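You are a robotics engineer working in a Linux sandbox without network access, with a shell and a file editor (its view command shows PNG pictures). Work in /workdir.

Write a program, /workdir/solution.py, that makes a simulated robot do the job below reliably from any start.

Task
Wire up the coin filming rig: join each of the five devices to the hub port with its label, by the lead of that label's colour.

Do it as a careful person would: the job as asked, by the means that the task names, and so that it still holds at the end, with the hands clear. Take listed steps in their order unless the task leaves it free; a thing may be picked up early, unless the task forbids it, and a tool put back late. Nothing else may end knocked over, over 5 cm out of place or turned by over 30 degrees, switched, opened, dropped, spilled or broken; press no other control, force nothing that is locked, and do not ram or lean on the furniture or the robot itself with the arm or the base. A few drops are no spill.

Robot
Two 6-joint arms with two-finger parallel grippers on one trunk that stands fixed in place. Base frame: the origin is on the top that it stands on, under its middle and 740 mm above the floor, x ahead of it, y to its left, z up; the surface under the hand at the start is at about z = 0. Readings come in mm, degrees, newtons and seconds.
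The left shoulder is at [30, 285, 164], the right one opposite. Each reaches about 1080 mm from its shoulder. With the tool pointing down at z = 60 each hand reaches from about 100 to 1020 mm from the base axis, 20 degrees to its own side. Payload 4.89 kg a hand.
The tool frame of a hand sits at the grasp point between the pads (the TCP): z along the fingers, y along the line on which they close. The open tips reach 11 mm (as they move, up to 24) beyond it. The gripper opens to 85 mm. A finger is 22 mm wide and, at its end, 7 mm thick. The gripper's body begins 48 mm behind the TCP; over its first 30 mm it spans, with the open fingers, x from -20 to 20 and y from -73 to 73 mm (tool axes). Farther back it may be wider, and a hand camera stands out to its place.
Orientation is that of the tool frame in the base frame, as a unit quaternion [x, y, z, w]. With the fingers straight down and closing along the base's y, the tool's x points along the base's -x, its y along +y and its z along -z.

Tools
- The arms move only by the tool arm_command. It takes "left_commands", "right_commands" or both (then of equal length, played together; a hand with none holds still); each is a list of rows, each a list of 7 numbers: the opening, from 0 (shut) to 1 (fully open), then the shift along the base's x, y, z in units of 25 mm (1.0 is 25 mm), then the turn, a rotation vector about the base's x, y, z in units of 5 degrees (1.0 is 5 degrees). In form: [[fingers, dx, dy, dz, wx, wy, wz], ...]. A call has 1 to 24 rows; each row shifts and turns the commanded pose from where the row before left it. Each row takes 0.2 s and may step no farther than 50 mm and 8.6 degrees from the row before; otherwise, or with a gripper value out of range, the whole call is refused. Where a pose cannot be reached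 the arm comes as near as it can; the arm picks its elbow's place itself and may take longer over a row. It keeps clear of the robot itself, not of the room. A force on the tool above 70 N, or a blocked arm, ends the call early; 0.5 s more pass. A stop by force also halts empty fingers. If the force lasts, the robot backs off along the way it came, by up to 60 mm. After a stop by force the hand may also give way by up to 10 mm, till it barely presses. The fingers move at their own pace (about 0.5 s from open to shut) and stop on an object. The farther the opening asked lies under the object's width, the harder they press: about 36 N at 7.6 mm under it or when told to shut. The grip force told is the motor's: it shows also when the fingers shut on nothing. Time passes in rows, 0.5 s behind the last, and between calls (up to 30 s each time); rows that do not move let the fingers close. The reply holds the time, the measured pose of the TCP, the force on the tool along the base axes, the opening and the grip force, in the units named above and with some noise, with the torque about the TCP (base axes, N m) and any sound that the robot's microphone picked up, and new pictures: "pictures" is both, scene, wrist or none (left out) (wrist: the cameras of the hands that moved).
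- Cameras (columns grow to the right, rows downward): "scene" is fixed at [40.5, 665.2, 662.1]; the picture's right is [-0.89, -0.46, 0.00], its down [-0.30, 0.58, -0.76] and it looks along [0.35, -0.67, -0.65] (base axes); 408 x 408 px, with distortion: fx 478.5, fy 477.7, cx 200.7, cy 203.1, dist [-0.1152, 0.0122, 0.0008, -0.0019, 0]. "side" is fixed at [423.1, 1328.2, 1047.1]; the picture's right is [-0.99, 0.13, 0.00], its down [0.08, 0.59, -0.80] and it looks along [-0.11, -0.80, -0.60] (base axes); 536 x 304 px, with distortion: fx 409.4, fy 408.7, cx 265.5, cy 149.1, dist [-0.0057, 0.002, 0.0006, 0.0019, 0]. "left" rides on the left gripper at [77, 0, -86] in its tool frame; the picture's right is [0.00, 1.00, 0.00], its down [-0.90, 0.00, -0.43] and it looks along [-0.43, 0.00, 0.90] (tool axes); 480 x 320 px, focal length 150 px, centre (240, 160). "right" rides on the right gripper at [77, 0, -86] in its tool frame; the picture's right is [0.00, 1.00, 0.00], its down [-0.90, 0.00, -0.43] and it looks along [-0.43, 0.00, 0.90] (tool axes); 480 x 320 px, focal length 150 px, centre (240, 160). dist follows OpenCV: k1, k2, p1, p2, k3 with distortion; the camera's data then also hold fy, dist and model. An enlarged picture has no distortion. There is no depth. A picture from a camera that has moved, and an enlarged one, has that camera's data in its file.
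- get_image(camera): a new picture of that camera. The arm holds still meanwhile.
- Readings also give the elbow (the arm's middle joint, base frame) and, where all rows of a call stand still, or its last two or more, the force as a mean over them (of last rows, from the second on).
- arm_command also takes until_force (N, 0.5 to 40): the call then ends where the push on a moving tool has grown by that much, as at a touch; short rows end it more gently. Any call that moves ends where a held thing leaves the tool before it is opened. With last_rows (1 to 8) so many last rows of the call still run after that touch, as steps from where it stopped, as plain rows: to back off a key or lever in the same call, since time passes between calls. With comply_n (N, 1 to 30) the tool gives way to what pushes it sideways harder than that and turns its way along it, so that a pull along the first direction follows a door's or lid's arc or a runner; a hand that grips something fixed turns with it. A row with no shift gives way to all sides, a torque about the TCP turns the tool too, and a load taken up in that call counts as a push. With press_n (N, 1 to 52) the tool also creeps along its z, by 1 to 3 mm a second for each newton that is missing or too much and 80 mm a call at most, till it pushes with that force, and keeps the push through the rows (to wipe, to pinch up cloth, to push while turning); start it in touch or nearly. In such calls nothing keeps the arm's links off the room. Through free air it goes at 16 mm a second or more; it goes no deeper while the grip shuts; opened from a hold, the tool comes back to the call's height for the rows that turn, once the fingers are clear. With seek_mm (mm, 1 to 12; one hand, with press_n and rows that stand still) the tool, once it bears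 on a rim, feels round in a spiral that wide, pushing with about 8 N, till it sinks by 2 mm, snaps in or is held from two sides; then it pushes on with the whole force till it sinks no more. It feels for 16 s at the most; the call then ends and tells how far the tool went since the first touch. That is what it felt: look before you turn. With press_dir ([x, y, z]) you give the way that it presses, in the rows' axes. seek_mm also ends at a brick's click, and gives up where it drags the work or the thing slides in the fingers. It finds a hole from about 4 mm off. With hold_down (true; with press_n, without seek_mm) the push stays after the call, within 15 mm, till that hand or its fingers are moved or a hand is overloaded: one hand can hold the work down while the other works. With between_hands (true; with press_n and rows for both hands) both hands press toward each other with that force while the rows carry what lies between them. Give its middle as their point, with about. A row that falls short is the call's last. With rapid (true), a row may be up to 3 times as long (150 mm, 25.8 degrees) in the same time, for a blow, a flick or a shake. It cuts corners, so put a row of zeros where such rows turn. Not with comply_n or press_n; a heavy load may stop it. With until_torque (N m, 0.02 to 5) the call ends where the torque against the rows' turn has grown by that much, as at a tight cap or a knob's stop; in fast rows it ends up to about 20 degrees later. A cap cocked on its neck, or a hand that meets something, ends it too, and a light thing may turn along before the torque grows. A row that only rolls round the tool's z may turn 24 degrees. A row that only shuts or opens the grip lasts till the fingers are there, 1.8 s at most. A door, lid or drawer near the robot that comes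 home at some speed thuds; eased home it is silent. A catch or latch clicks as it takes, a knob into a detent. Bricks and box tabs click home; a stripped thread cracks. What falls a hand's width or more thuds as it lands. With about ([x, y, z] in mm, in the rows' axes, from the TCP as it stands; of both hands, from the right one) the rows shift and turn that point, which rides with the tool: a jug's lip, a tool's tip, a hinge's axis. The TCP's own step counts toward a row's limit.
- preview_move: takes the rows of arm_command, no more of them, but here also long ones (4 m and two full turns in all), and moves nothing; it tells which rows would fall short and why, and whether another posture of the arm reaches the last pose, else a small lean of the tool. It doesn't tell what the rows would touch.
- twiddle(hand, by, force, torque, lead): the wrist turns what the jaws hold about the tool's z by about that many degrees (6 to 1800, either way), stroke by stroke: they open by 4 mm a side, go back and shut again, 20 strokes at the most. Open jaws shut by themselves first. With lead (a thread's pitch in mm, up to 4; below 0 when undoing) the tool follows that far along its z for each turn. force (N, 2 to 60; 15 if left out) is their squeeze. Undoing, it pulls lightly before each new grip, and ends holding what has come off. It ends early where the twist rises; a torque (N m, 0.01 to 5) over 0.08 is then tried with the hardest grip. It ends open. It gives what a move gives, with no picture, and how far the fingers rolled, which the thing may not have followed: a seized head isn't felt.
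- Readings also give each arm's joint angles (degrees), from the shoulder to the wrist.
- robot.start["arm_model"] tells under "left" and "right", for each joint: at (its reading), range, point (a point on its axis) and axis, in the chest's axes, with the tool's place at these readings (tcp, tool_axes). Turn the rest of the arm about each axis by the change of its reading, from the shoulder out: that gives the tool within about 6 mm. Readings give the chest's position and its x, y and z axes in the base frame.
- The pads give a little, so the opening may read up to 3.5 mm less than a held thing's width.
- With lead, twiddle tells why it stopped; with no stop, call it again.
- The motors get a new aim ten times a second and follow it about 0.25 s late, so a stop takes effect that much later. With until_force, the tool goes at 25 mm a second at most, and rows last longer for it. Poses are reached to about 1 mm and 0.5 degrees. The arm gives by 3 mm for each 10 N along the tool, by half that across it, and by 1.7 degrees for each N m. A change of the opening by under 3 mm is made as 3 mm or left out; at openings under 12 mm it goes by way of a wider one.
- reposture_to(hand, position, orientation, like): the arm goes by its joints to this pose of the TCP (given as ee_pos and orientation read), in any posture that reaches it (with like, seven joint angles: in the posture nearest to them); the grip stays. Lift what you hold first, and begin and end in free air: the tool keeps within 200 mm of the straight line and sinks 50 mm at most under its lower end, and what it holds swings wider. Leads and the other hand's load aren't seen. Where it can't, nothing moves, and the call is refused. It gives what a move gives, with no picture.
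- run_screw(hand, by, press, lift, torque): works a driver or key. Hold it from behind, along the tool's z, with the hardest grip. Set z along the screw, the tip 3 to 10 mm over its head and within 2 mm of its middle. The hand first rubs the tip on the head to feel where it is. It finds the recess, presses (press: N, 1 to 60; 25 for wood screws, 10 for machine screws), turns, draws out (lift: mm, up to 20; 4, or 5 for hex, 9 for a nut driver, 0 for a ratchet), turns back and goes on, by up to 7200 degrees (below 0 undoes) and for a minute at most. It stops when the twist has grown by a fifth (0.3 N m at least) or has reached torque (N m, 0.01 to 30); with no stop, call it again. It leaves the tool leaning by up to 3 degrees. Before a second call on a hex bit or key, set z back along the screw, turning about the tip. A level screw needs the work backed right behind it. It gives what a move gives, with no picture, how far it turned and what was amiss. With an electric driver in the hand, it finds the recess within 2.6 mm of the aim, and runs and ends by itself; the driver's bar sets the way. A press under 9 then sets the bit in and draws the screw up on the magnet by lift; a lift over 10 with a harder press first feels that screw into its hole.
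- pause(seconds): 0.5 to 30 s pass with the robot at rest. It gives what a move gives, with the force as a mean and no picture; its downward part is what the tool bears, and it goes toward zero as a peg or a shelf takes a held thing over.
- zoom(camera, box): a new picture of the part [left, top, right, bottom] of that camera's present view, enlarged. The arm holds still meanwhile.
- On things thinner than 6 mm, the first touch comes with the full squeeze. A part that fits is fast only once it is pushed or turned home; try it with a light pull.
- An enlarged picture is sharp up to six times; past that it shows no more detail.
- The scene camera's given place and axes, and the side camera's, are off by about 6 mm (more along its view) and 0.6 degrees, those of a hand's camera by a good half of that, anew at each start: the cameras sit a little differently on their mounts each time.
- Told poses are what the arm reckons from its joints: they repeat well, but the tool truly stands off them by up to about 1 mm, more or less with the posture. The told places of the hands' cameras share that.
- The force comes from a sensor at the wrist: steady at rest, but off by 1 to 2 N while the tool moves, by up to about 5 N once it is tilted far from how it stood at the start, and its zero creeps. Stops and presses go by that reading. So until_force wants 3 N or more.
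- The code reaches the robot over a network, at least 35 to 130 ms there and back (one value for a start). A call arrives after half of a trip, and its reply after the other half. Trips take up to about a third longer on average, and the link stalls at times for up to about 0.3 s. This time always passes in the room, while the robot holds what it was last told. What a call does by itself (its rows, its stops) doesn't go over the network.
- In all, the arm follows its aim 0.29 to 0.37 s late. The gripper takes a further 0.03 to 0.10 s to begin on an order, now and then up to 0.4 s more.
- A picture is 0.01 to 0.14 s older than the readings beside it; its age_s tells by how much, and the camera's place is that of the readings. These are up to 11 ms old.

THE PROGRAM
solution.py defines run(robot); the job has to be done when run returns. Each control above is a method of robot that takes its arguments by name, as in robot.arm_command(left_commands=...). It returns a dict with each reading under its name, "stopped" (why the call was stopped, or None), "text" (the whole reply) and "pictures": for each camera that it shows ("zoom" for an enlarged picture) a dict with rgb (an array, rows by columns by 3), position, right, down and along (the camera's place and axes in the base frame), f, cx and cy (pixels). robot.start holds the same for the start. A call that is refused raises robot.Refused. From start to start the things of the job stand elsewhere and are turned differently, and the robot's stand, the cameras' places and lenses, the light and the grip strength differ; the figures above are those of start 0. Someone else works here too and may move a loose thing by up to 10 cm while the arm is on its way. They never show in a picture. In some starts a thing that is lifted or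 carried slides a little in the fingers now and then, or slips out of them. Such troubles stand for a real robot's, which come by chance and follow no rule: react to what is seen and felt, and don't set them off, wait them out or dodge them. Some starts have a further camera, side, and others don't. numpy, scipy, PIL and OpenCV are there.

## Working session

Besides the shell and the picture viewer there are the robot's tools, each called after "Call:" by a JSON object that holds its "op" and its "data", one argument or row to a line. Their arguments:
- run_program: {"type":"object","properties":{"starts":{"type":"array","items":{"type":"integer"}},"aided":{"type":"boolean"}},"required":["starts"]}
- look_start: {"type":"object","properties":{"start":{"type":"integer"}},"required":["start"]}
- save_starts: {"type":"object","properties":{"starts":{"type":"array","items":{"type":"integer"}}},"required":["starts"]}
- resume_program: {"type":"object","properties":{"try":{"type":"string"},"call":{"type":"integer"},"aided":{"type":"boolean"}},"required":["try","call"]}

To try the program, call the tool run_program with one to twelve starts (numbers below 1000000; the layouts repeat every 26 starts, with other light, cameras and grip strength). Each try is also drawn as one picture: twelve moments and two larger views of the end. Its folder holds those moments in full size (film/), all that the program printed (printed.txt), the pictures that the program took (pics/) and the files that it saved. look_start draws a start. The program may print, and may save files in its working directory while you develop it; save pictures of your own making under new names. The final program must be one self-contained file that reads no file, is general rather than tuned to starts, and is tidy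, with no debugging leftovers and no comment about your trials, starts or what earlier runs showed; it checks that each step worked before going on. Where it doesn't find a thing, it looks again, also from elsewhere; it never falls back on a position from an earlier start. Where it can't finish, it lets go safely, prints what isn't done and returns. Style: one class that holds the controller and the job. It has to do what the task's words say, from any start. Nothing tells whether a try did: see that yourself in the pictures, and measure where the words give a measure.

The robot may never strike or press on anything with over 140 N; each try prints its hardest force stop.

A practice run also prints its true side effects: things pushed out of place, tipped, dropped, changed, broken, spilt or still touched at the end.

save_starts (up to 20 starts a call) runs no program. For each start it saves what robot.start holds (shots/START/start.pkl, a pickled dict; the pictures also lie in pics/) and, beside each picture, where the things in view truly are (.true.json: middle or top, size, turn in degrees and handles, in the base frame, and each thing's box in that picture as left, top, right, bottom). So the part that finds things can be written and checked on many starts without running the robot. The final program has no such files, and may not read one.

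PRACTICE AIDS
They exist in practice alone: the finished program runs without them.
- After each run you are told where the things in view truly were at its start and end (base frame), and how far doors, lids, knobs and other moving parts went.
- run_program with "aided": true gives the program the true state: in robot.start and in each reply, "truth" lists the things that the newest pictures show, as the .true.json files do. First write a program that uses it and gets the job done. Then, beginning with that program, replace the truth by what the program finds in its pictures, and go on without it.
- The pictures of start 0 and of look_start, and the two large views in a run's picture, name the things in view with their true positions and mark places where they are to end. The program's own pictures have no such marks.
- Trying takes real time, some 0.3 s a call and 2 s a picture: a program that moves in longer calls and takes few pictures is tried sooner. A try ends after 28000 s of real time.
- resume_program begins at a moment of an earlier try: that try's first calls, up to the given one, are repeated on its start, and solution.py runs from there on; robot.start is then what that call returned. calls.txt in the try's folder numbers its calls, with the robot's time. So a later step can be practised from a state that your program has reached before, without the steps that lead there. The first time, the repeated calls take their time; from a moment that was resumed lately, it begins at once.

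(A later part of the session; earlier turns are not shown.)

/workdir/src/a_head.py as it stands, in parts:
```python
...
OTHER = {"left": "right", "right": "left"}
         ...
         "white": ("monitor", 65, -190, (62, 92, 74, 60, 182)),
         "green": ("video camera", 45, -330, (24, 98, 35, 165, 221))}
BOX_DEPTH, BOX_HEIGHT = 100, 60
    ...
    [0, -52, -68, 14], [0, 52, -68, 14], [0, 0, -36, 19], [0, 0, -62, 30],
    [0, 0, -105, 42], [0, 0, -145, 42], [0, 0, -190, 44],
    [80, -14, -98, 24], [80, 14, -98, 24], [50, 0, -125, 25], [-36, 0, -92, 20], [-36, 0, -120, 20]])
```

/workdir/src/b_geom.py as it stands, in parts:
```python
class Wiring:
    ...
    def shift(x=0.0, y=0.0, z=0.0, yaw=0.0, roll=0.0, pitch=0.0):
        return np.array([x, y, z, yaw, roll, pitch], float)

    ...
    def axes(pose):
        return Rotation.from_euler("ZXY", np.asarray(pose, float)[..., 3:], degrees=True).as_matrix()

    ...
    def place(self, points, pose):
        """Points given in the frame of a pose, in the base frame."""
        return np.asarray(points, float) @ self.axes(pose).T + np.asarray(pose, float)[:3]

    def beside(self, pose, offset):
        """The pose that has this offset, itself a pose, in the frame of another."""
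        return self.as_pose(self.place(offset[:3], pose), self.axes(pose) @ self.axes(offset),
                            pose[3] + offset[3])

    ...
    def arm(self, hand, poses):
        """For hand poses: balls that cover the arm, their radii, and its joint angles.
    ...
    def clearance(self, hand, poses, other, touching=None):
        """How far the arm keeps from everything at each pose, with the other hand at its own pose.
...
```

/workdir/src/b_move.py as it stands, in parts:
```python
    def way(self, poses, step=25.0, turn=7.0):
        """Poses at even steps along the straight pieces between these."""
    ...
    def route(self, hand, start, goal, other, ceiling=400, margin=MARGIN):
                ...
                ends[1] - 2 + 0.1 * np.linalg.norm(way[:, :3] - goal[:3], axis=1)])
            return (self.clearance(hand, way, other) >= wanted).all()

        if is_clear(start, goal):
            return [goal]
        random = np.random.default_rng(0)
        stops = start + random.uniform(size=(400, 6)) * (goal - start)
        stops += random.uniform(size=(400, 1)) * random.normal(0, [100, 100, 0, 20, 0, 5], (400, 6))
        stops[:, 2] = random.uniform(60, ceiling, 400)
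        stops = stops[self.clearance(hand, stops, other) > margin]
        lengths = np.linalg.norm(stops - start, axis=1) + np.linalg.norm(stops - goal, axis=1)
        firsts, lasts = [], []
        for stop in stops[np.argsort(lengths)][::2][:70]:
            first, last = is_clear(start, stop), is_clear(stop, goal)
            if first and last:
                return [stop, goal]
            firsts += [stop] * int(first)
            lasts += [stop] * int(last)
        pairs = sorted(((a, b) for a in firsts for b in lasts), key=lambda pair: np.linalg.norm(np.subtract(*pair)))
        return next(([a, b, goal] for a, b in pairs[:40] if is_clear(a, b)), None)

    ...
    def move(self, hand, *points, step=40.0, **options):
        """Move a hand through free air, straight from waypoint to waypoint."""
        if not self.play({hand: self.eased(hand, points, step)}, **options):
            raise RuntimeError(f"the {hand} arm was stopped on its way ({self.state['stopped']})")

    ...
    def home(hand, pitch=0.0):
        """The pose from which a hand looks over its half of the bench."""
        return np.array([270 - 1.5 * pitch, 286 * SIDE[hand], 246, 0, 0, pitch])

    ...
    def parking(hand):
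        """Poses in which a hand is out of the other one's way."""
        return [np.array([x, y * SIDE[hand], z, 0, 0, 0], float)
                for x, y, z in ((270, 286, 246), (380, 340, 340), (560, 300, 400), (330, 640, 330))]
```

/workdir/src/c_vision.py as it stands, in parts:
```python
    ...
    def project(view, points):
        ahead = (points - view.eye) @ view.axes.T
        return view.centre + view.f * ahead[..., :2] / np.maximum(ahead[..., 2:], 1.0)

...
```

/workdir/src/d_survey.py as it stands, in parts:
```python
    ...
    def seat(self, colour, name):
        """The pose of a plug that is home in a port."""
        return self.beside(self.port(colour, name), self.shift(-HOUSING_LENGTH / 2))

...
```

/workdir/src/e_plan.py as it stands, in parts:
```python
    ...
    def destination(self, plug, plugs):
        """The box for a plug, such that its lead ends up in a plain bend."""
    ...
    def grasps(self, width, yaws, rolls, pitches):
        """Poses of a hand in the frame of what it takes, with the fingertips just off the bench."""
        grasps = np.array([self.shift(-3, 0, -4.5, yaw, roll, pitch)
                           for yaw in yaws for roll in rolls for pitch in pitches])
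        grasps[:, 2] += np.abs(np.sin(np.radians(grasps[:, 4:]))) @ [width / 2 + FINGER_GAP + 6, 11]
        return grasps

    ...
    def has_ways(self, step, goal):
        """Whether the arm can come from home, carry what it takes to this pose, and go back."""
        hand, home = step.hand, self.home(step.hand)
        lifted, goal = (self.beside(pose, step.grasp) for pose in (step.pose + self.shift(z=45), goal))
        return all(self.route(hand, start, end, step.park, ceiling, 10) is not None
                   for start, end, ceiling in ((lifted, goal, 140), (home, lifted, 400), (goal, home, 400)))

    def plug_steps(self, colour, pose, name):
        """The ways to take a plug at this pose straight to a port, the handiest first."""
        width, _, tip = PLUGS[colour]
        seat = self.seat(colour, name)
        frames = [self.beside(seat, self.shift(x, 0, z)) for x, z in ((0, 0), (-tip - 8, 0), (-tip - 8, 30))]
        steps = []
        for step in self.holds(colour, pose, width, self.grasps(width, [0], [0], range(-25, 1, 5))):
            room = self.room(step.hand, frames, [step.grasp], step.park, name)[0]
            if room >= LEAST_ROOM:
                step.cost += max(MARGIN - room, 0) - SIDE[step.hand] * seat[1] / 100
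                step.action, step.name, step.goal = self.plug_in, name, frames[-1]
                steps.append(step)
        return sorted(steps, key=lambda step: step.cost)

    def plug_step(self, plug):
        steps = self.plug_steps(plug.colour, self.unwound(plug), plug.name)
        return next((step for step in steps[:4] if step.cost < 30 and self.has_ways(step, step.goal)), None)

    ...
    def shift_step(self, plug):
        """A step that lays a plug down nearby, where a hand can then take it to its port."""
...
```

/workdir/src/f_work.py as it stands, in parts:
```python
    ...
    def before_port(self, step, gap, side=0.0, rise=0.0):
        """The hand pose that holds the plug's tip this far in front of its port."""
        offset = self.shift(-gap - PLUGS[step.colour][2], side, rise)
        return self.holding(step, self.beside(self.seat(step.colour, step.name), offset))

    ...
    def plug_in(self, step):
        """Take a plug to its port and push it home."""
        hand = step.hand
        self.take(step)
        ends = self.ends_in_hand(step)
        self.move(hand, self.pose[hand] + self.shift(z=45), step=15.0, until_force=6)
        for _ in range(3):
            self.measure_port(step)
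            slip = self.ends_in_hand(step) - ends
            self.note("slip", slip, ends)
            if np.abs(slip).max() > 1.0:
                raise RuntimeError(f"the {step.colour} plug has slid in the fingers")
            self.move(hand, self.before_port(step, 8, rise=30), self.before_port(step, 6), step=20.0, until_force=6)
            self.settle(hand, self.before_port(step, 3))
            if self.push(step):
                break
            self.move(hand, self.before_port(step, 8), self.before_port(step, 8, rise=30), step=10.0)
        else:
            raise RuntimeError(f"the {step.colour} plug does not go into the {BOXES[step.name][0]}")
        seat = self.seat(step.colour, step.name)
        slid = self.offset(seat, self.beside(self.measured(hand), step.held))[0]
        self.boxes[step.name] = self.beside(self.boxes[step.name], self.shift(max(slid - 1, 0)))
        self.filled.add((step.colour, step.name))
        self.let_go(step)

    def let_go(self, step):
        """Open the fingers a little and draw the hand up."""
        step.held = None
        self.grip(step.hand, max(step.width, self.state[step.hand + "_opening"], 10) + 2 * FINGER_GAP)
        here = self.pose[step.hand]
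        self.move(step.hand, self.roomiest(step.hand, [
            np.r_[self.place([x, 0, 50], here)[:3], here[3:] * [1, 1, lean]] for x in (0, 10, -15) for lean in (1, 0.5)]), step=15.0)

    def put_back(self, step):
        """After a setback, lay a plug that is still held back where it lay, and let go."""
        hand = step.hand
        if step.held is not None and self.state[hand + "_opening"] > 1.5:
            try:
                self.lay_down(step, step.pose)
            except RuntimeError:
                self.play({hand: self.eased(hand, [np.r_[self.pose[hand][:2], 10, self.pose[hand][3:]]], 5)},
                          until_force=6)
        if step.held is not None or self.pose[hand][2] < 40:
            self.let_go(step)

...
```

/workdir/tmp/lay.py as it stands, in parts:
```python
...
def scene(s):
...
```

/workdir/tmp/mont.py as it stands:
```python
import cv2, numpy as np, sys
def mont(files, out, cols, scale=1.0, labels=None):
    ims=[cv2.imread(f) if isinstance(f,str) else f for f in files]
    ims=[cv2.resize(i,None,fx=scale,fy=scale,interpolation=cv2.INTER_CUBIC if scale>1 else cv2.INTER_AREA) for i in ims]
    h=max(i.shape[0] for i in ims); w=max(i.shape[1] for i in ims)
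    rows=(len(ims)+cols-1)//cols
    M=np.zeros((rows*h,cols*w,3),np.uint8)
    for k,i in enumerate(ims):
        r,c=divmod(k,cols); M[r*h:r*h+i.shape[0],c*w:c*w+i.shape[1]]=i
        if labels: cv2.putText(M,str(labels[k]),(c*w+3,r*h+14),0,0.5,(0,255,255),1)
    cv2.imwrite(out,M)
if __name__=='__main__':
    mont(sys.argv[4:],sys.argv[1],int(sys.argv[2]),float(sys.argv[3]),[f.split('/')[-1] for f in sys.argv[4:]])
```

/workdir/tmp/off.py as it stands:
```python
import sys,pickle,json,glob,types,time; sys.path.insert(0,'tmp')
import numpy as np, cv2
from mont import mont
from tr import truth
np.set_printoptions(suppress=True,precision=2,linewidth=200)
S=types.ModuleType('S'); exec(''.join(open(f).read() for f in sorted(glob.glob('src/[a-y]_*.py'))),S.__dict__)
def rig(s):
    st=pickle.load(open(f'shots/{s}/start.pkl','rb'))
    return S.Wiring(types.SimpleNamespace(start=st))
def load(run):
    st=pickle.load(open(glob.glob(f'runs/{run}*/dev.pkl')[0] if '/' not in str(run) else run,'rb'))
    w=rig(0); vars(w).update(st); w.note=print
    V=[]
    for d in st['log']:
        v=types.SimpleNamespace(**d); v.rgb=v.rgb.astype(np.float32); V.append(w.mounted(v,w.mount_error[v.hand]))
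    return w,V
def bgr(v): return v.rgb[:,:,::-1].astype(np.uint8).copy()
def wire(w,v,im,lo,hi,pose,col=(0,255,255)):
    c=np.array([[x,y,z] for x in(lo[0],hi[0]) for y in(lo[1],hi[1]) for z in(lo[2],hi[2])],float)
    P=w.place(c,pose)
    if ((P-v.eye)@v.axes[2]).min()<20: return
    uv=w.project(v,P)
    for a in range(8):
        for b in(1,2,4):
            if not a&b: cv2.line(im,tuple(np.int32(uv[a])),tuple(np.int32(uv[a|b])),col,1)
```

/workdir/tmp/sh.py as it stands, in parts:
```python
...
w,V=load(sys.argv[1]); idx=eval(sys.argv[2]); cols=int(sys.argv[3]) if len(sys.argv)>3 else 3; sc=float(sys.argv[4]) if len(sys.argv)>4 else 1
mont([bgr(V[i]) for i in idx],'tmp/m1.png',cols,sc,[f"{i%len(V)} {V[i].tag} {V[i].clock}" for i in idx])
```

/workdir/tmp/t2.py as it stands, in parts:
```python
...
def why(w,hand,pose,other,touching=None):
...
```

Call:
{"op": "run_program", "data": {
  "starts": [17]
}}

```text
start 17: the program ran to its end; ended at 47 s after 36 calls; force stops 0; side effects: none; picture: runs/022_start17/film.png
truly, at the start (base frame, mm): yellow lead middle [306.0, 187.0, 3.0]; yellow plug middle [260.0, 307.0, 6.0], turned 10.0 degrees; yellow plug middle [305.0, 315.0, 6.0], turned 10.0 degrees; red lead middle [240.0, 1.0, 3.0]; red plug middle [228.0, 121.0, 6.0], turned 11.0 degrees; red plug middle [273.0, 130.0, 6.0], turned 11.0 degrees; blue lead middle [248.0, 53.0, 5.0]; blue plug middle [265.0, -39.0, 6.0], turned 160.0 degrees; blue plug middle [310.0, -53.0, 6.0], turned 160.0 degrees; white lead middle [281.0, -154.0, 3.0]; white plug middle [259.0, -280.0, 6.0], turned -179.0 degrees; white plug middle [305.0, -279.0, 6.0], turned -179.0 degrees; green lead middle [231.0, -366.0, 3.0]; green plug middle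 [256.0, -496.0, 6.0], turned 170.0 degrees; video camera middle [396.0, -387.0, 110.0], turned -107.0 degrees; preview monitor middle [415.0, -230.0, 91.0], turned -90.0 degrees
truly, at the end (base frame, mm): yellow lead middle [306.0, 187.0, 3.0]; yellow plug middle [260.0, 307.0, 6.0], turned 10.0 degrees; yellow plug middle [305.0, 315.0, 6.0], turned 10.0 degrees; red lead middle [240.0, 1.0, 3.0]; red plug middle [228.0, 121.0, 6.0], turned 11.0 degrees; red plug middle [273.0, 130.0, 6.0], turned 11.0 degrees; blue lead middle [248.0, 53.0, 5.0]; blue plug middle [265.0, -39.0, 6.0], turned 160.0 degrees; blue plug middle [310.0, -53.0, 6.0], turned 160.0 degrees; white lead middle [281.0, -154.0, 3.0]; white plug middle [259.0, -280.0, 6.0], turned -179.0 degrees; white plug middle [305.0, -279.0, 6.0], turned -179.0 degrees; green lead middle [231.0, -366.0, 3.0]; video microscope middle [415.0, 120.0, 105.0], turned -90.0 degrees; microphone middle [415.0, 220.0, 96.0], turned -90.0 degrees; video hub middle [415.0, -40.0, 34.0], turned -90.0 degrees
[38] {'h': [365, -40, 0], 'b': [365, 120, -1], 'y': [359, 322, 3], 'r': [365, 220, -1], 'g': [349, -373, -17], 'w': [365, -230, 1]} [366.2  -40.21] {'right', 'left'}
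the right arm has no clear way
the right arm has no clear way
```

```bash
cd /workdir; python3 - <<'E'
import sys; sys.path.insert(0,'tmp')
from off import *
w,V=load('022'); v=V[-1]; im=cv2.resize(bgr(v),None,fx=3,fy=3,interpolation=cv2.INTER_CUBIC); print(v.pose)
im=(255*(im/255.)**0.6).astype(np.uint8)
P=w.shift(270,130,60)
for h in range(0,260,20):
    for x in range(-60,61,20):
        uv=w.project(v,np.array([270+x,130,60+h]))*3; cv2.circle(im,tuple(np.int32(uv)),2,(0,255,255),-1)
    cv2.putText(im,str(h),tuple(np.int32(uv)+[5,0]),0,.5,(0,0,255))
cv2.imwrite('tmp/m1.png',im)
E
```

```text
[359.84 -19.66 289.79 130.18   0.07 -30.13]
```

View /workdir/tmp/m1.png

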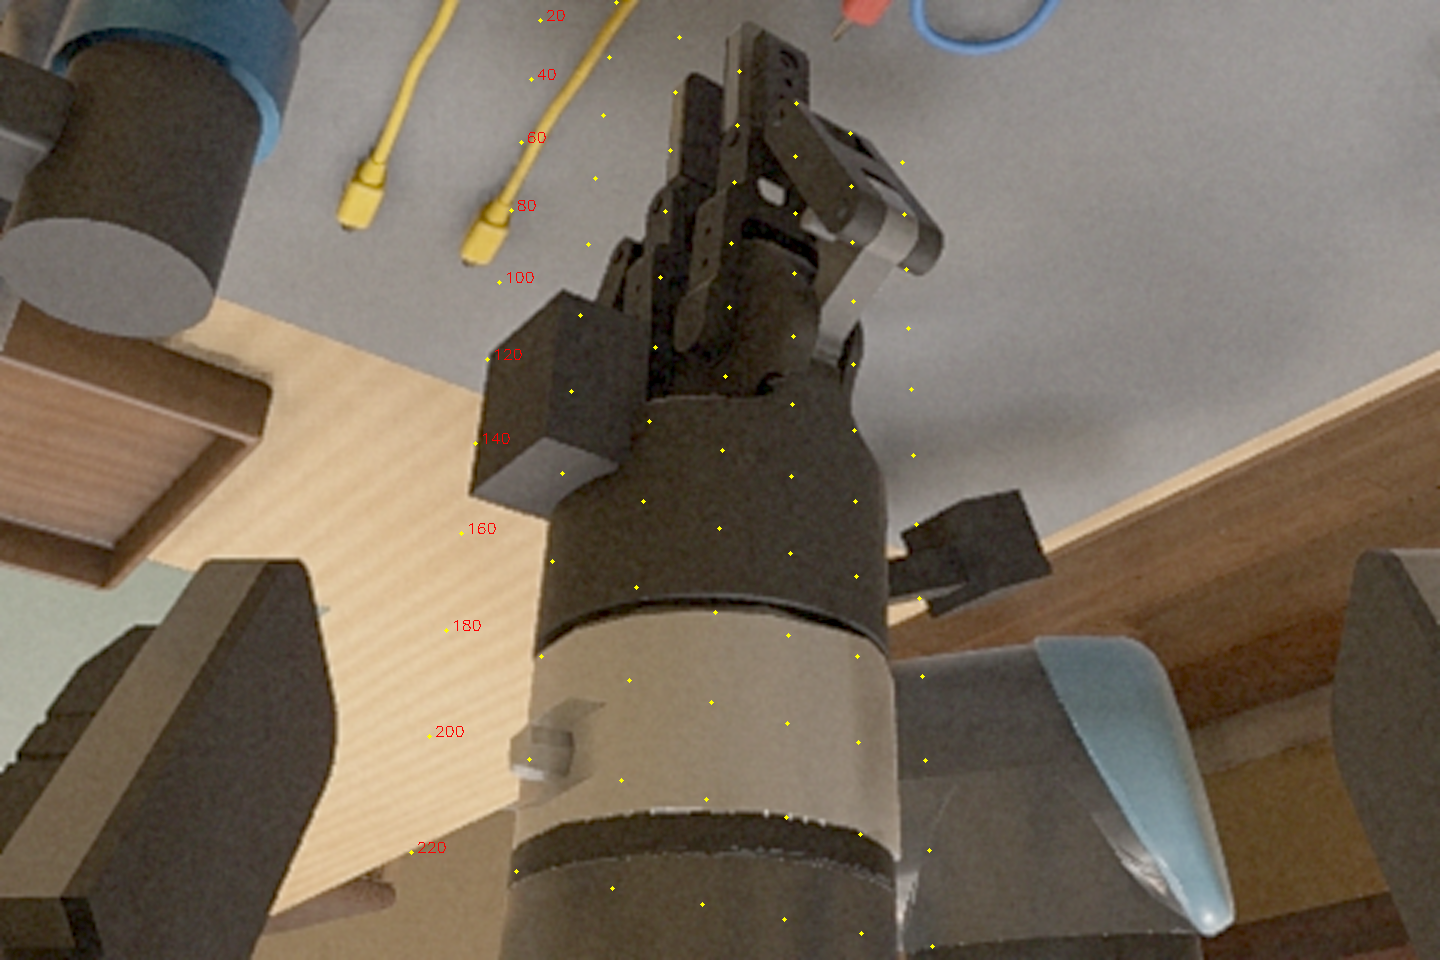

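```bash
cd /workdir; python3 - <<'E'
import sys; sys.path.insert(0,'tmp')
from off import *
w,V=load('017'); b=np.array([404.1,-367.5,0,-4.,0,0]); ims=[]
for v in (V[0],V[2],V[1]):
    im=cv2.resize(bgr(v),None,fx=4,fy=4,interpolation=cv2.INTER_CUBIC); im=(255*(im/255.)**0.6).astype(np.uint8)
    for x in (24,48):
        t=np.linspace(0,6.283,40); P=w.place(np.c_[x+0*t,17*np.cos(t),196+17*np.sin(t)],b)
        cv2.polylines(im,[np.int32(w.project(v,P)*4)],True,(0,255,255),1)
    v4=types.SimpleNamespace(**vars(v)); v4.f=v.f*4; v4.centre=v.centre*4
    wire(w,v4,im,[48,-35,172],[96,35,220],b,(0,0,255))
    c=np.int32(w.project(v4,w.place([50,0,195],b))); c=np.clip(c,[330,280],[1920-330,1280-280]); ims.append(im[c[1]-280:c[1]+280,c[0]-330:c[0]+330])
cv2.imwrite('tmp/m1.png',np.hstack(ims))
E
```

```text
(no output)
```

View /workdir/tmp/m1.png

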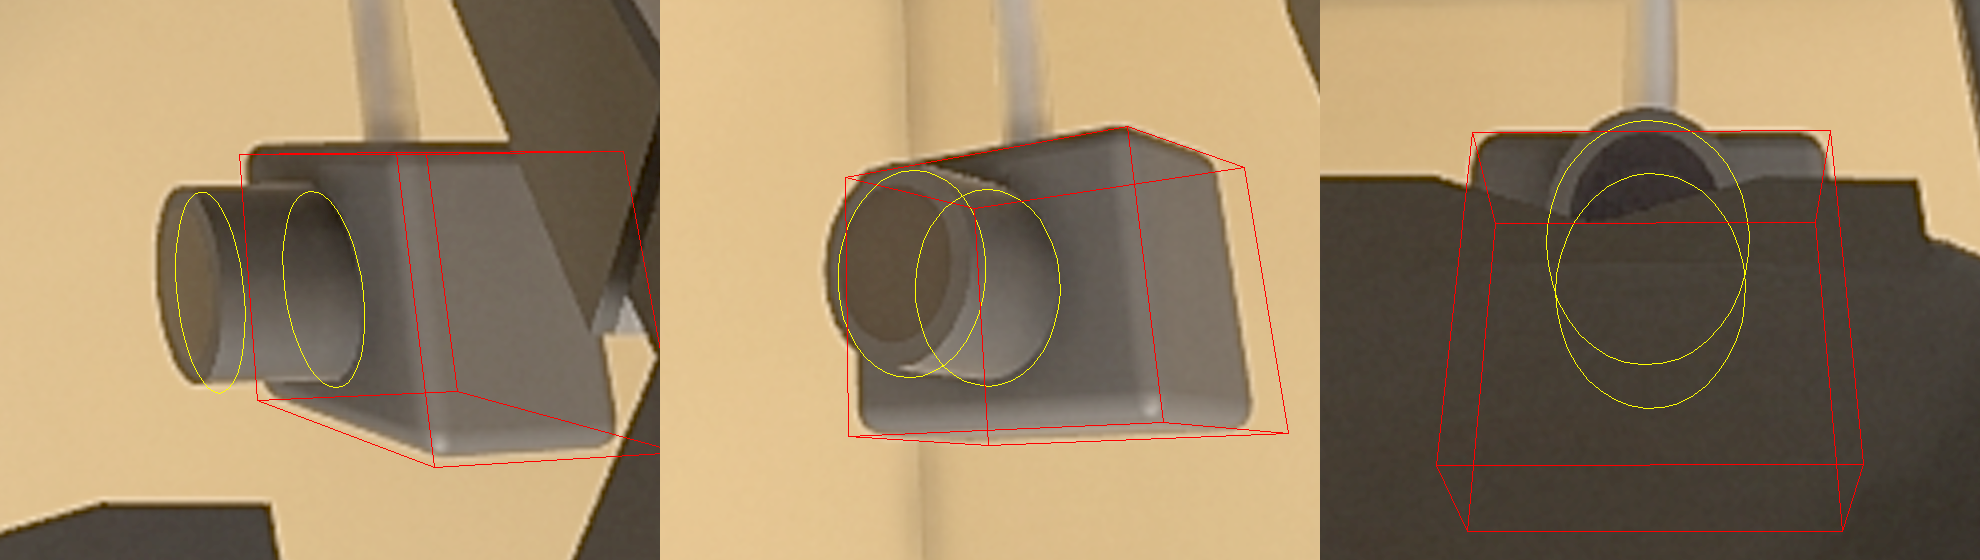

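```bash
cd /workdir; python3 - <<'E'
p='src/a_head.py'; s=open(p).read()
s=s.replace("(24, 98, 35, 165, 221)","(20, 98, 35, 178, 221)")
s=s.replace("""    [0, 0, -105, 42], [0, 0, -145, 42], [0, 0, -190, 44],
    [80, -14, -98, 24], [80, 14, -98, 24], [50, 0, -125, 25], [-36, 0, -92, 20], [-36, 0, -120, 20]])""","""    [0, 0, -105, 41], [0, 0, -135, 39], [0, 0, -165, 39], [0, 0, -195, 42],
    [80, -14, -98, 24], [80, 14, -98, 24], [50, 0, -125, 25], [-44, 0, -93, 12], [-44, 0, -110, 12]])""")
open(p,'w').write(s)
p='src/b_move.py'; s=open(p).read()
s=s.replace("stops[np.argsort(lengths)][::2][:70]","stops[np.argsort(lengths)]").replace("400, 6","300, 6").replace("400, 1","300, 1").replace("ceiling, 400)","ceiling, 300)")
open(p,'w').write(s)
p='src/e_plan.py'; s=open(p).read()
s=s.replace("range(-25, 1, 5)","(-25, -20, -15, -11, -8, -6, -4, -2, 0)").replace("((0, 0), (-tip - 8, 0), (-tip - 8, 30))","((0, 0), (-tip - 5, 0), (-tip - 5, 30))")
open(p,'w').write(s)
p='src/f_work.py'; s=open(p).read()
s=s.replace("self.before_port(step, 8, rise=30), self.before_port(step, 6)","self.before_port(step, 5, rise=30), self.before_port(step, 5)")
s=s.replace("self.before_port(step, 8), self.before_port(step, 8, rise=30)","self.before_port(step, 5), self.before_port(step, 5, rise=30)")
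a=s.index("        here = self.pose[step.hand]"); b=s.index("    def put_back")
s=s[:a]+'''        here, other = self.pose[step.hand], self.pose[OTHER[step.hand]]
        ahead = self.shift(*self.axes(here * [0, 0, 0, 1, 0, 0])[:, 0])
        ways = [[here + first * ahead, here + last * ahead + self.shift(z=50)]
                for first, last in ((0, 0), (-8, -8), (-16, -16), (0, 15), (-16, -30))]
        rooms = [self.clearance(step.hand, self.way([here, *way], 5)[-9:], other).min() for way in ways]
        self.move(step.hand, *ways[np.argmax(np.minimum(rooms, 12))], step=15.0)

'''+s[b:]
open(p,'w').write(s)
E
cat > tmp/t.py <<'E'
import sys; sys.path.insert(0,'tmp')
from lay import *
for s in eval(sys.argv[1]):
    w,plugs=scene(s); o=[]; t0=time.time()
    for p in plugs:
        if p.colour not in ('green','yellow','white'): continue
        p.name=w.destination(p,plugs); p.taken=np.zeros((480,1240),np.float32)
        st=w.plug_step(p)
        if st is None:
            st=w.shift_step(p)
            o.append(f"{p.colour[0]}>{p.name[0]}{p.pose[[0,1,3]].astype(int).tolist()}:"+(f"{st.hand[0]}{st.grasp[3:].astype(int).tolist()}c{st.cost:.0f}>{st.goal[[0,1,3]].astype(int).tolist()}" if st else 'NONE').replace(' ',''))
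    for c,q in(('green',w.shift(w.bench[0]-130,w.bench[1]-190,6,-30)),('yellow',w.shift(w.bench[0]-130,w.bench[1]+200,6,30))):
        st=w.plug_steps(c,q,c); o.append('| '+(f"{st[0].hand[0]} {st[0].grasp[5]} c{st[0].cost:.0f} {w.has_ways(st[0],st[0].goal)}" if st else 'NO'))
    print(s,round(time.time()-t0),*o,flush=True)
E
(python3 tmp/t.py '(1,6,16,25)' & python3 tmp/t.py '(17,11,18,21)'; wait)
```

```text
17 6 g>g[256, -496, -100]:r[180,6,-10]c14>[331,-496,-70] | l -4.0 c26 True | l -8.0 c1 True
11 3 g>g[208, -337, -65]:r[0,-12,-30]c13>[246,-314,-65] y>y[206, 363, 54]:NONE | r -11.0 c2 True | l -15.0 c-5 True
18 4 g>g[134, -321, -96]:NONE g>h[180, -325, -96]:r[0,0,-30]c1>[190,-307,-96] y>y[288, 406, 66]:l[-180,0,-20]c1>[326,383,66] | r -11.0 c2 True | l -15.0 c-5 True
21 2 y>y[199, 359, 85]:l[0,12,-30]c13>[237,336,85] | r -8.0 c6 True | l -15.0 c-5 True
1 75 w>w[242, -71, -93]:l[0,0,-20]c2>[242,-116,0] y>y[246, 415, 118]:l[0,0,-30]c0>[301,319,88] | l -15.0 c6 True | NO
6 5 g>g[259, -332, -79]:r[0,0,-30]c1>[297,-309,-79] y>y[144, 285, 127]:l[0,0,-30]c2>[189,285,127] | r -8.0 c6 True | l -15.0 c-5 True
16 2 | r -15.0 c-4 True | l -8.0 c-1 True
25 2 w>h[367, -268, -107]:r[180,0,-20]c15>[349,-258,-107] y>y[203, 310, 94]:l[0,0,-20]c-2>[223,310,94] | r -11.0 c2 True | l -15.0 c-5 True
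```

```bash
cd /workdir; cat > tmp/t3.py <<'E'
import sys; sys.path.insert(0,'tmp')
from t2 import *
w,plugs=scene(17); print(w.boxes['green'])
for h,pk in (('right',w.home('left')),('left',w.parking('right')[2]),('left',w.parking('right')[3])):
 for pi in (-2,-4,-6):
  G=w.grasps(16,[0],[0],[pi])[0]
  for x,z in ((0,0),(-18,0),(-18,30)):
    q=w.beside(w.beside(w.seat('green','green'),w.shift(x,0,z)),G); print(h,pi,x,z,w.arm(h,q)[2][0,2:4],w.clearance(h,q,pk,'green').round(),why(w,h,q,pk)[1])
w,plugs=scene(1); p=[p for p in plugs if p.colour=='white' and p.pose[0]==242][0]; p.name='white'
x=w.plug_steps('white',p.pose,p.name)[0]
lifted=w.beside(x.pose+w.shift(z=45),x.grasp); home=w.home('right')
for q in w.way([home,w.shift(300,-286,70,-30),w.shift(300,-200,60,-60),lifted],40,20): print(q.round(),w.clearance('right',q,x.park).round(),*why(w,'right',q,x.park))
E
python3 tmp/t3.py
```

```text
[ 348.18 -372.38   26.    -17.      0.      0.  ]
right -2 0 0 [154.99 138.03] [3.] {'greenT13': 3, 'greenL10': 9}
right -2 -18 0 [156.9  135.68] [14.] {'greenT20': 14}
right -2 -18 30 [153.58 126.28] [3.] {'greenT20': 3}
right -4 0 0 [156.33 140.14] [7.] {'greenT20': 7, 'greenL10': 11}
right -4 -18 0 [158.21 137.51] [15.] {'greenT20': 15}
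right -4 -18 30 [154.81 127.77] [7.] {'greenT19': 7}
right -6 0 0 [157.68 142.3 ] [7.] {'greenT20': 7, 'greenL10': 12}
right -6 -18 0 [159.52 139.36] [-100.] {}
right -6 -18 30 [156.04 129.25] [11.] {'greenT19': 11}
left -2 0 0 [ 54.21 110.14] [3.] {'greenT13': 3, 'greenL10': 9}
left -2 -18 0 [ 57.31 111.6 ] [12.] {'greenT20': 14, 'mast34': 12}
left -2 -18 30 [ 55.63 108.37] [3.] {'greenT20': 3, 'mast34': 11}
left -4 0 0 [ 55.93 112.56] [7.] {'greenT20': 7, 'greenL10': 11, 'mast34': 16}
left -4 -18 0 [ 58.92 113.94] [8.] {'greenT20': 15, 'mast34': 8}
left -4 -18 30 [ 57.3  110.73] [7.] {'greenT19': 7, 'mast34': 8}
left -6 0 0 [ 57.59 114.96] [7.] {'greenT20': 7, 'greenL10': 12, 'mast34': 12}
left -6 -18 0 [ 60.46 116.25] [5.] {'mast34': 5}
left -6 -18 30 [ 58.9  113.05] [5.] {'greenT19': 11, 'mast34': 5}
left -2 0 0 [ 54.21 110.14] [-35.] {'greenT13': 3, 'greenL10': 9, 'other((16), (24))': -35}
left -2 -18 0 [ 57.31 111.6 ] [-51.] {'greenT20': 14, 'mast34': 12, 'other((16), (24))': -51}
left -2 -18 30 [ 55.63 108.37] [-56.] {'greenT20': 3, 'mast34': 11, 'other((16), (24))': -56}
left -4 0 0 [ 55.93 112.56] [-38.] {'greenT20': 7, 'greenL10': 11, 'mast34': 16, 'other((16), (24))': -38}
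left -4 -18 0 [ 58.92 113.94] [-53.] {'greenT20': 15, 'mast34': 8, 'other((16), (24))': -53}
left -4 -18 30 [ 57.3  110.73] [-60.] {'greenT19': 7, 'mast34': 8, 'other((16), (24))': -60}
left -6 0 0 [ 57.59 114.96] [-40.] {'greenT20': 7, 'greenL10': 12, 'mast34': 12, 'other((16), (24))': -40}
left -6 -18 0 [ 60.46 116.25] [-54.] {'mast34': 5, 'other((16), (24))': -54}
left -6 -18 30 [ 58.9  113.05] [-64.] {'greenT19': 11, 'mast34': 5, 'other((16), (24))': -64}
[ 270. -286.  246.    0.    0.    0.] [40.] [ -0. -41. 127.  86.  90.  -0.] {}
[ 276. -286.  211.   -6.    0.    0.] [40.] [ -0. -40. 132.  92.  90.   6.] {}
[ 282. -286.  176.  -12.    0.    0.] [40.] [ -0. -39. 137.  98.  90.  12.] {}
[ 288. -286.  140.  -18.    0.    0.] [40.] [ -0. -36. 141. 105.  90.  18.] {}
[ 294. -286.  105.  -24.    0.    0.] [39.] [ -0. -32. 145. 113.  90.  24.] {}
[ 300. -286.   70.  -30.    0.    0.] [35.] [ -0. -27. 149. 122.  90.  30.] {}
[ 300. -257.   67.  -40.    0.    0.] [25.] [  7. -23. 148. 125.  90.  47.] {}
[ 300. -229.   63.  -50.    0.    0.] [14.] [ 13. -19. 146. 127.  90.  63.] {'wall': 14}
[ 300. -200.   60.  -60.    0.    0.] [11.] [ 18. -14. 144. 130.  90.  78.] {'wall': 11}
[ 286. -167.   58.  -68.    0.   -4.] [9.] [ 28. -10. 141. 131.  94.  96.] {'wall': 9}
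[ 271. -134.   55.  -76.    0.   -8.] [23.] [ 37.  -5. 137. 129.  97. 114.] {}
[ 257. -101.   53.  -85.    0.  -11.] [40.] [ 44.   1. 131. 125.  99. 129.] {}
[242. -68.  50. -93.   0. -15.] [40.] [ 49.   6. 125. 119.  99. 143.] {}
```

```bash
cd /workdir && ls && wc -l src/*.py && cat mk.sh && cat src/a_head.py src/b_geom.py
```

```text
__pycache__
mk.sh
pics
runs
shots
solution.py
src
start0
tmp
   74 src/a_head.py
  136 src/b_geom.py
  122 src/b_move.py
  322 src/c_vision.py
  116 src/d_survey.py
  168 src/e_plan.py
  201 src/f_work.py
 1139 total
cat src/[a-y]_*.py tmp/dev.py tmp/$1.py > solution.py; python3 -m py_compile solution.py
"""Wire up the coin filming rig.

Each of the five leads goes from the hub port with its colour to the device with the same label.
Everything is found with the hand cameras. Lengths are in mm, angles in degrees, forces in N.

A pose is [x, y, z, yaw, roll, pitch]. A plug's pose is that of the middle of its housing, a
box's that of the middle of its front at port height; their x axis is the way a plug goes in.
A hand's pose is that of the point between its fingertips; with no roll and pitch the fingers
point straight down, and its camera rides behind it.
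"""
from types import SimpleNamespace

import cv2
import numpy as np
from scipy import ndimage
from scipy.optimize import least_squares
from scipy.spatial.transform import Rotation

HANDS = ("left", "right")
OTHER = {"left": "right", "right": "left"}
SIDE = {"left": 1, "right": -1}
DOWN = np.diag([-1.0, 1.0, -1.0])       # tool axes of a hand with no yaw, roll or pitch
FINGERTIP = 23.6                        # beyond the TCP, with the fingers nearly shut
BENCH = (480, 620)                      # how far ahead and to each side leads are looked for

# Plugs: housing width, rounding of its edges, length of the metal tip.
PLUGS = {"yellow": (12, 3.0, 10), "red": (12, 3.0, 14), "blue": (17, 1.3, 9),
         "white": (20, 1.3, 9), "green": (16, 1.3, 13)}
COLOURS = tuple(PLUGS)
HOUSING_LENGTH, HOUSING_HEIGHT = 26, 12
CORD = 5                                # thickness of a lead
FINGER_GAP = 5                          # between a housing and each open finger
HUES = {"yellow": 48, "red": 5, "blue": 213, "green": 122}
HUE_SPREAD = {"yellow": 17, "red": 17, "blue": 35, "green": 40}
LEAST_RELIEF = {"yellow": 0.14, "red": 0.2, "blue": 0.15, "white": 0.17, "green": 0.12}

# How far a plug's pose may be off a guess: along, across, up, yaw, roll, pitch.
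LYING = np.array([5, 5, 0.3, 15, 1, 1])
LOOSE = np.array([5, 5, 2, 15, 8, 5])
HELD = np.array([3, 0.3, 2, 0.7, 1, 4])

# Boxes: name, half the width, usual distance along the row from the hub, and the block that holds
# what stands on it (from and to behind the front, half the width, from and to what height).
BOXES = {"yellow": ("ring light", 45, 360, (57, 84, 52, 60, 252)),
         "red": ("microphone", 40, 260, (48, 90, 20, 60, 193)),
         "blue": ("microscope", 43, 160, (22, 98, 20, 60, 211)),
         "hub": ("hub", 100, 0, (55, 95, 90, 60, 70)),
         "white": ("monitor", 65, -190, (62, 92, 74, 60, 182)),
         "green": ("video camera", 45, -330, (20, 98, 35, 178, 221))}
BOX_DEPTH, BOX_HEIGHT = 100, 60
PORT_HEIGHT, PORT_PITCH = 26, 38
PLATE, LABEL, LABEL_RISE = (30, 20.4), (34, 14), 20.4

# The room: walls, from the front of the row at the hub, and the camera mast between the arms.
BACK_WALL, SIDE_WALL = 310, -590
MAST_FOOT, MAST = ([-150, -45, 0], [55, 45, 110]), ([-250, -30, 0], [10, 30, 1000])
MARGIN, LEAST_ROOM = 18, 5              # what an arm keeps from everything: on its way, at work

# The arms: foot of the left one, height of the shoulder, lengths of the links, sideways offset of
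# the wrist, and the limits of the joints from the foot out.
FOOT, SHOULDER = np.array([60.0, 420.0, 0.0]), 164
UPPER_ARM, FOREARM, WRIST_LINK, HAND_LENGTH, WRIST_OFFSET = 425, 392, 100, 242, 134
JOINT_LIMITS = np.array([[-165, 165], [-90, 107], [12, 158.6], [-60, 265], [12, 165], [-172, 172]])
FOLD = 117.3                            # the elbow folds by this and a third of the next joint at most

# Balls that cover a hand, in the tool frame: x, y, z, radius. The first four are the fingers.
HAND_BALLS = np.array([
    [0, -13, 12, 11], [0, 13, 12, 11], [0, -17, -8, 13], [0, 17, -8, 13],
    [0, -34, -27, 12], [0, 34, -27, 12], [0, -44, -47, 12], [0, 44, -47, 12],
    [0, -52, -68, 14], [0, 52, -68, 14], [0, 0, -36, 19], [0, 0, -62, 30],
    [0, 0, -105, 41], [0, 0, -135, 39], [0, 0, -165, 39], [0, 0, -195, 42],
    [80, -14, -98, 24], [80, 14, -98, 24], [50, 0, -125, 25], [-44, 0, -93, 12], [-44, 0, -110, 12]])


class Wiring:
    """The controller of both arms and the job that they do."""

    def __init__(self, robot):
        self.robot = robot
        self.state = robot.start
        self.heard = ""
        self.boxes, self.slots = {}, {}
        self.calibrated, self.filled = set(), set()
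        self.misses, self.laid = [], []
        self.bench = np.array([365.0, 60.0])
        self.pose = {hand: self.measured(hand) for hand in HANDS}
        self.opening = {hand: 85.0 for hand in HANDS}
        self.mount_error = {hand: np.zeros(6) for hand in HANDS}
        self.mount_place, self.mount_axes = {}, {}
        for hand in HANDS:
            picture = robot.start["pictures"][hand]
            axes = np.array([picture["right"], picture["down"], picture["along"]], float)
            tool = Rotation.from_quat(self.state[hand + "_orientation"]).as_matrix()
            self.mount_place[hand] = axes @ np.subtract(picture["position"], self.state[hand + "_ee_pos"])
            self.mount_axes[hand] = axes @ tool

    # ------------------------------------------------------------------ poses

    @staticmethod
    def shift(x=0.0, y=0.0, z=0.0, yaw=0.0, roll=0.0, pitch=0.0):
        return np.array([x, y, z, yaw, roll, pitch], float)

    @staticmethod
    def axes(pose):
        return Rotation.from_euler("ZXY", np.asarray(pose, float)[..., 3:], degrees=True).as_matrix()

    @staticmethod
    def as_pose(point, axes, yaw_near=0.0):
        angles = Rotation.from_matrix(axes).as_euler("ZXY", degrees=True)
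        angles[0] += 360 * np.round((yaw_near - angles[0]) / 360)
        return np.r_[point, angles]

    def place(self, points, pose):
        """Points given in the frame of a pose, in the base frame."""
        return np.asarray(points, float) @ self.axes(pose).T + np.asarray(pose, float)[:3]

    def beside(self, pose, offset):
        """The pose that has this offset, itself a pose, in the frame of another."""
        return self.as_pose(self.place(offset[:3], pose), self.axes(pose) @ self.axes(offset),
                            pose[3] + offset[3])

    def offset(self, pose, other):
        """Another pose in the frame of this one."""
        axes = self.axes(pose)
        return self.as_pose(np.subtract(other[:3], pose[:3]) @ axes, axes.T @ self.axes(other))

    def tool(self, poses):
        """The TCP and the tool axes of hand poses."""
        axes = self.axes(poses) @ DOWN
        return np.asarray(poses, float)[..., :3] - FINGERTIP * axes[..., 2], axes

    def measured(self, hand, yaw_near=0.0):
        axes = Rotation.from_quat(self.state[hand + "_orientation"]).as_matrix()
        return self.as_pose(self.state[hand + "_ee_pos"] + FINGERTIP * axes[:, 2], axes @ DOWN, yaw_near)

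    # ------------------------------------------------------------------ keeping clear

    def arm(self, hand, poses):
        """For hand poses: balls that cover the arm, their radii, and its joint angles.

        The right arm is the mirror image of the left. The angles are NaN out of reach.
        """
        mirror = np.array([1, SIDE[hand], 1])
        tcp, axes = self.tool(np.atleast_2d(poses) * [*mirror, SIDE[hand], SIDE[hand], 1])
        up, shoulder = np.array([0.0, 0.0, 1.0]), FOOT + [0, 0, SHOULDER]
        wrist = tcp - HAND_LENGTH * axes[..., 2]
        with np.errstate(invalid="ignore", divide="ignore"):
            x, y, z = (wrist - shoulder).T
            radius = np.sqrt(x ** 2 + y ** 2 - WRIST_OFFSET ** 2)
            pan = np.arctan2(y, x) + np.arctan2(WRIST_OFFSET, radius)
            out = np.c_[np.cos(pan), np.sin(pan), 0 * pan]
            across = np.cross(up, out)
            bend = np.arccos(-np.sum(axes[..., 2] * across, 1))
            link = np.cross(axes[..., 2], across) / np.sin(bend)[:, None]
            slope = np.arctan2(np.sum(link * out, 1), link[:, 2])
            radius, z = radius - WRIST_LINK * np.sin(slope), z - WRIST_LINK * np.cos(slope)
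            elbow = np.arccos((radius ** 2 + z ** 2 - UPPER_ARM ** 2 - FOREARM ** 2)
                              / (2 * UPPER_ARM * FOREARM))
            lift = np.arctan2(radius, z) - np.arctan2(FOREARM * np.sin(elbow),
                                                      UPPER_ARM + FOREARM * np.cos(elbow))
        spin = np.arctan2(-np.sum(link * axes[..., 1], 1), -np.sum(link * axes[..., 0], 1))
        joints = np.degrees(np.c_[-pan, lift, elbow, lift + elbow + np.pi / 2 - slope, bend, spin])
        top = shoulder + UPPER_ARM * (np.sin(lift)[:, None] * out + np.cos(lift)[:, None] * up)
        knee = wrist - WRIST_LINK * link
        tubes = [(FOOT + 60 * up + 0 * out, shoulder + 0 * out, 2, 70),
                 (shoulder - 70 * across, shoulder - 145 * across, 2, 66),
                 (shoulder - 138 * across, top - 138 * across, 9, 56),
                 (top - 145 * across, top, 3, 66),
                 (top - 7 * across, knee + 127 * across, 9, 46),
                 (knee + 145 * across, knee - 15 * across, 4, 47),
                 (knee, wrist + 15 * link, 3, 47),
                 (wrist, wrist - 15 * axes[..., 2], 2, 47)]
        balls = [tcp[:, None] + np.einsum("nij,kj->nki", axes, HAND_BALLS[:, :3])]
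        balls += [np.linspace(a, b, count, axis=1) for a, b, count, _ in tubes]
        radii = np.concatenate([HAND_BALLS[:, 3]] + [[size] * count for _, _, count, size in tubes])
        return np.concatenate(balls, 1) * mirror, radii, joints

    def clearance(self, hand, poses, other, touching=None):
        """How far the arm keeps from everything at each pose, with the other hand at its own pose.

        The fingers may touch the bench, and the box named by touching. Out of reach gives -100.
        """
        balls, radii, joints = self.arm(hand, poses)
        x, y, z = np.moveaxis(balls, 2, 0)
        hand_part, foot = slice(len(HAND_BALLS)), slice(len(HAND_BALLS), len(HAND_BALLS) + 2)
        lowest = z + 5
        lowest[:, :4] = lowest[:, foot] = 1000
        gaps = [lowest, self.bench[0] + BACK_WALL - x, y - self.bench[1] - SIDE_WALL]

        def block(local, low, high):
            return np.linalg.norm(np.maximum(np.maximum(low - local, local - high), 0), axis=2)

        for name, box in self.boxes.items():
            _, half, _, (front, back, top_half, bottom, top) = BOXES[name]
            local = (balls - [*box[:2], 0]) @ self.axes(box)
            low = block(local, [0, -half, 0], [BOX_DEPTH, half, BOX_HEIGHT])
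            low[:, :4] += 30 * (name == touching)
            gaps += [low, block(local, [front, -top_half, bottom], [back, top_half, top])]
        gaps.append(block(balls, *MAST_FOOT))
        gaps.append(block(balls, *MAST))
        others, sizes, _ = self.arm(OTHER[hand], other)
        gaps.append((np.linalg.norm(balls[:, :, None] - others[0], axis=3) - sizes - 10).min(2))
        own = slice(foot.start, foot.start + 13)
        inner = np.linalg.norm(balls[:, hand_part, None] - balls[:, None, own], axis=3) - radii[own]
        gap = np.minimum((np.min(gaps, 0) - radii).min(1), (inner.min(2) - radii[hand_part]).min(1))
        allowed = ((joints > JOINT_LIMITS[:, 0]) & (joints < JOINT_LIMITS[:, 1])).all(1)
        allowed &= joints[:, 2] < FOLD + joints[:, 3] / 3
        allowed &= np.abs(joints[:, 5] - joints[:, 0] - SIDE[hand] * np.atleast_2d(poses)[:, 3]) < 150
        return np.where(allowed, gap, -100.0)
```

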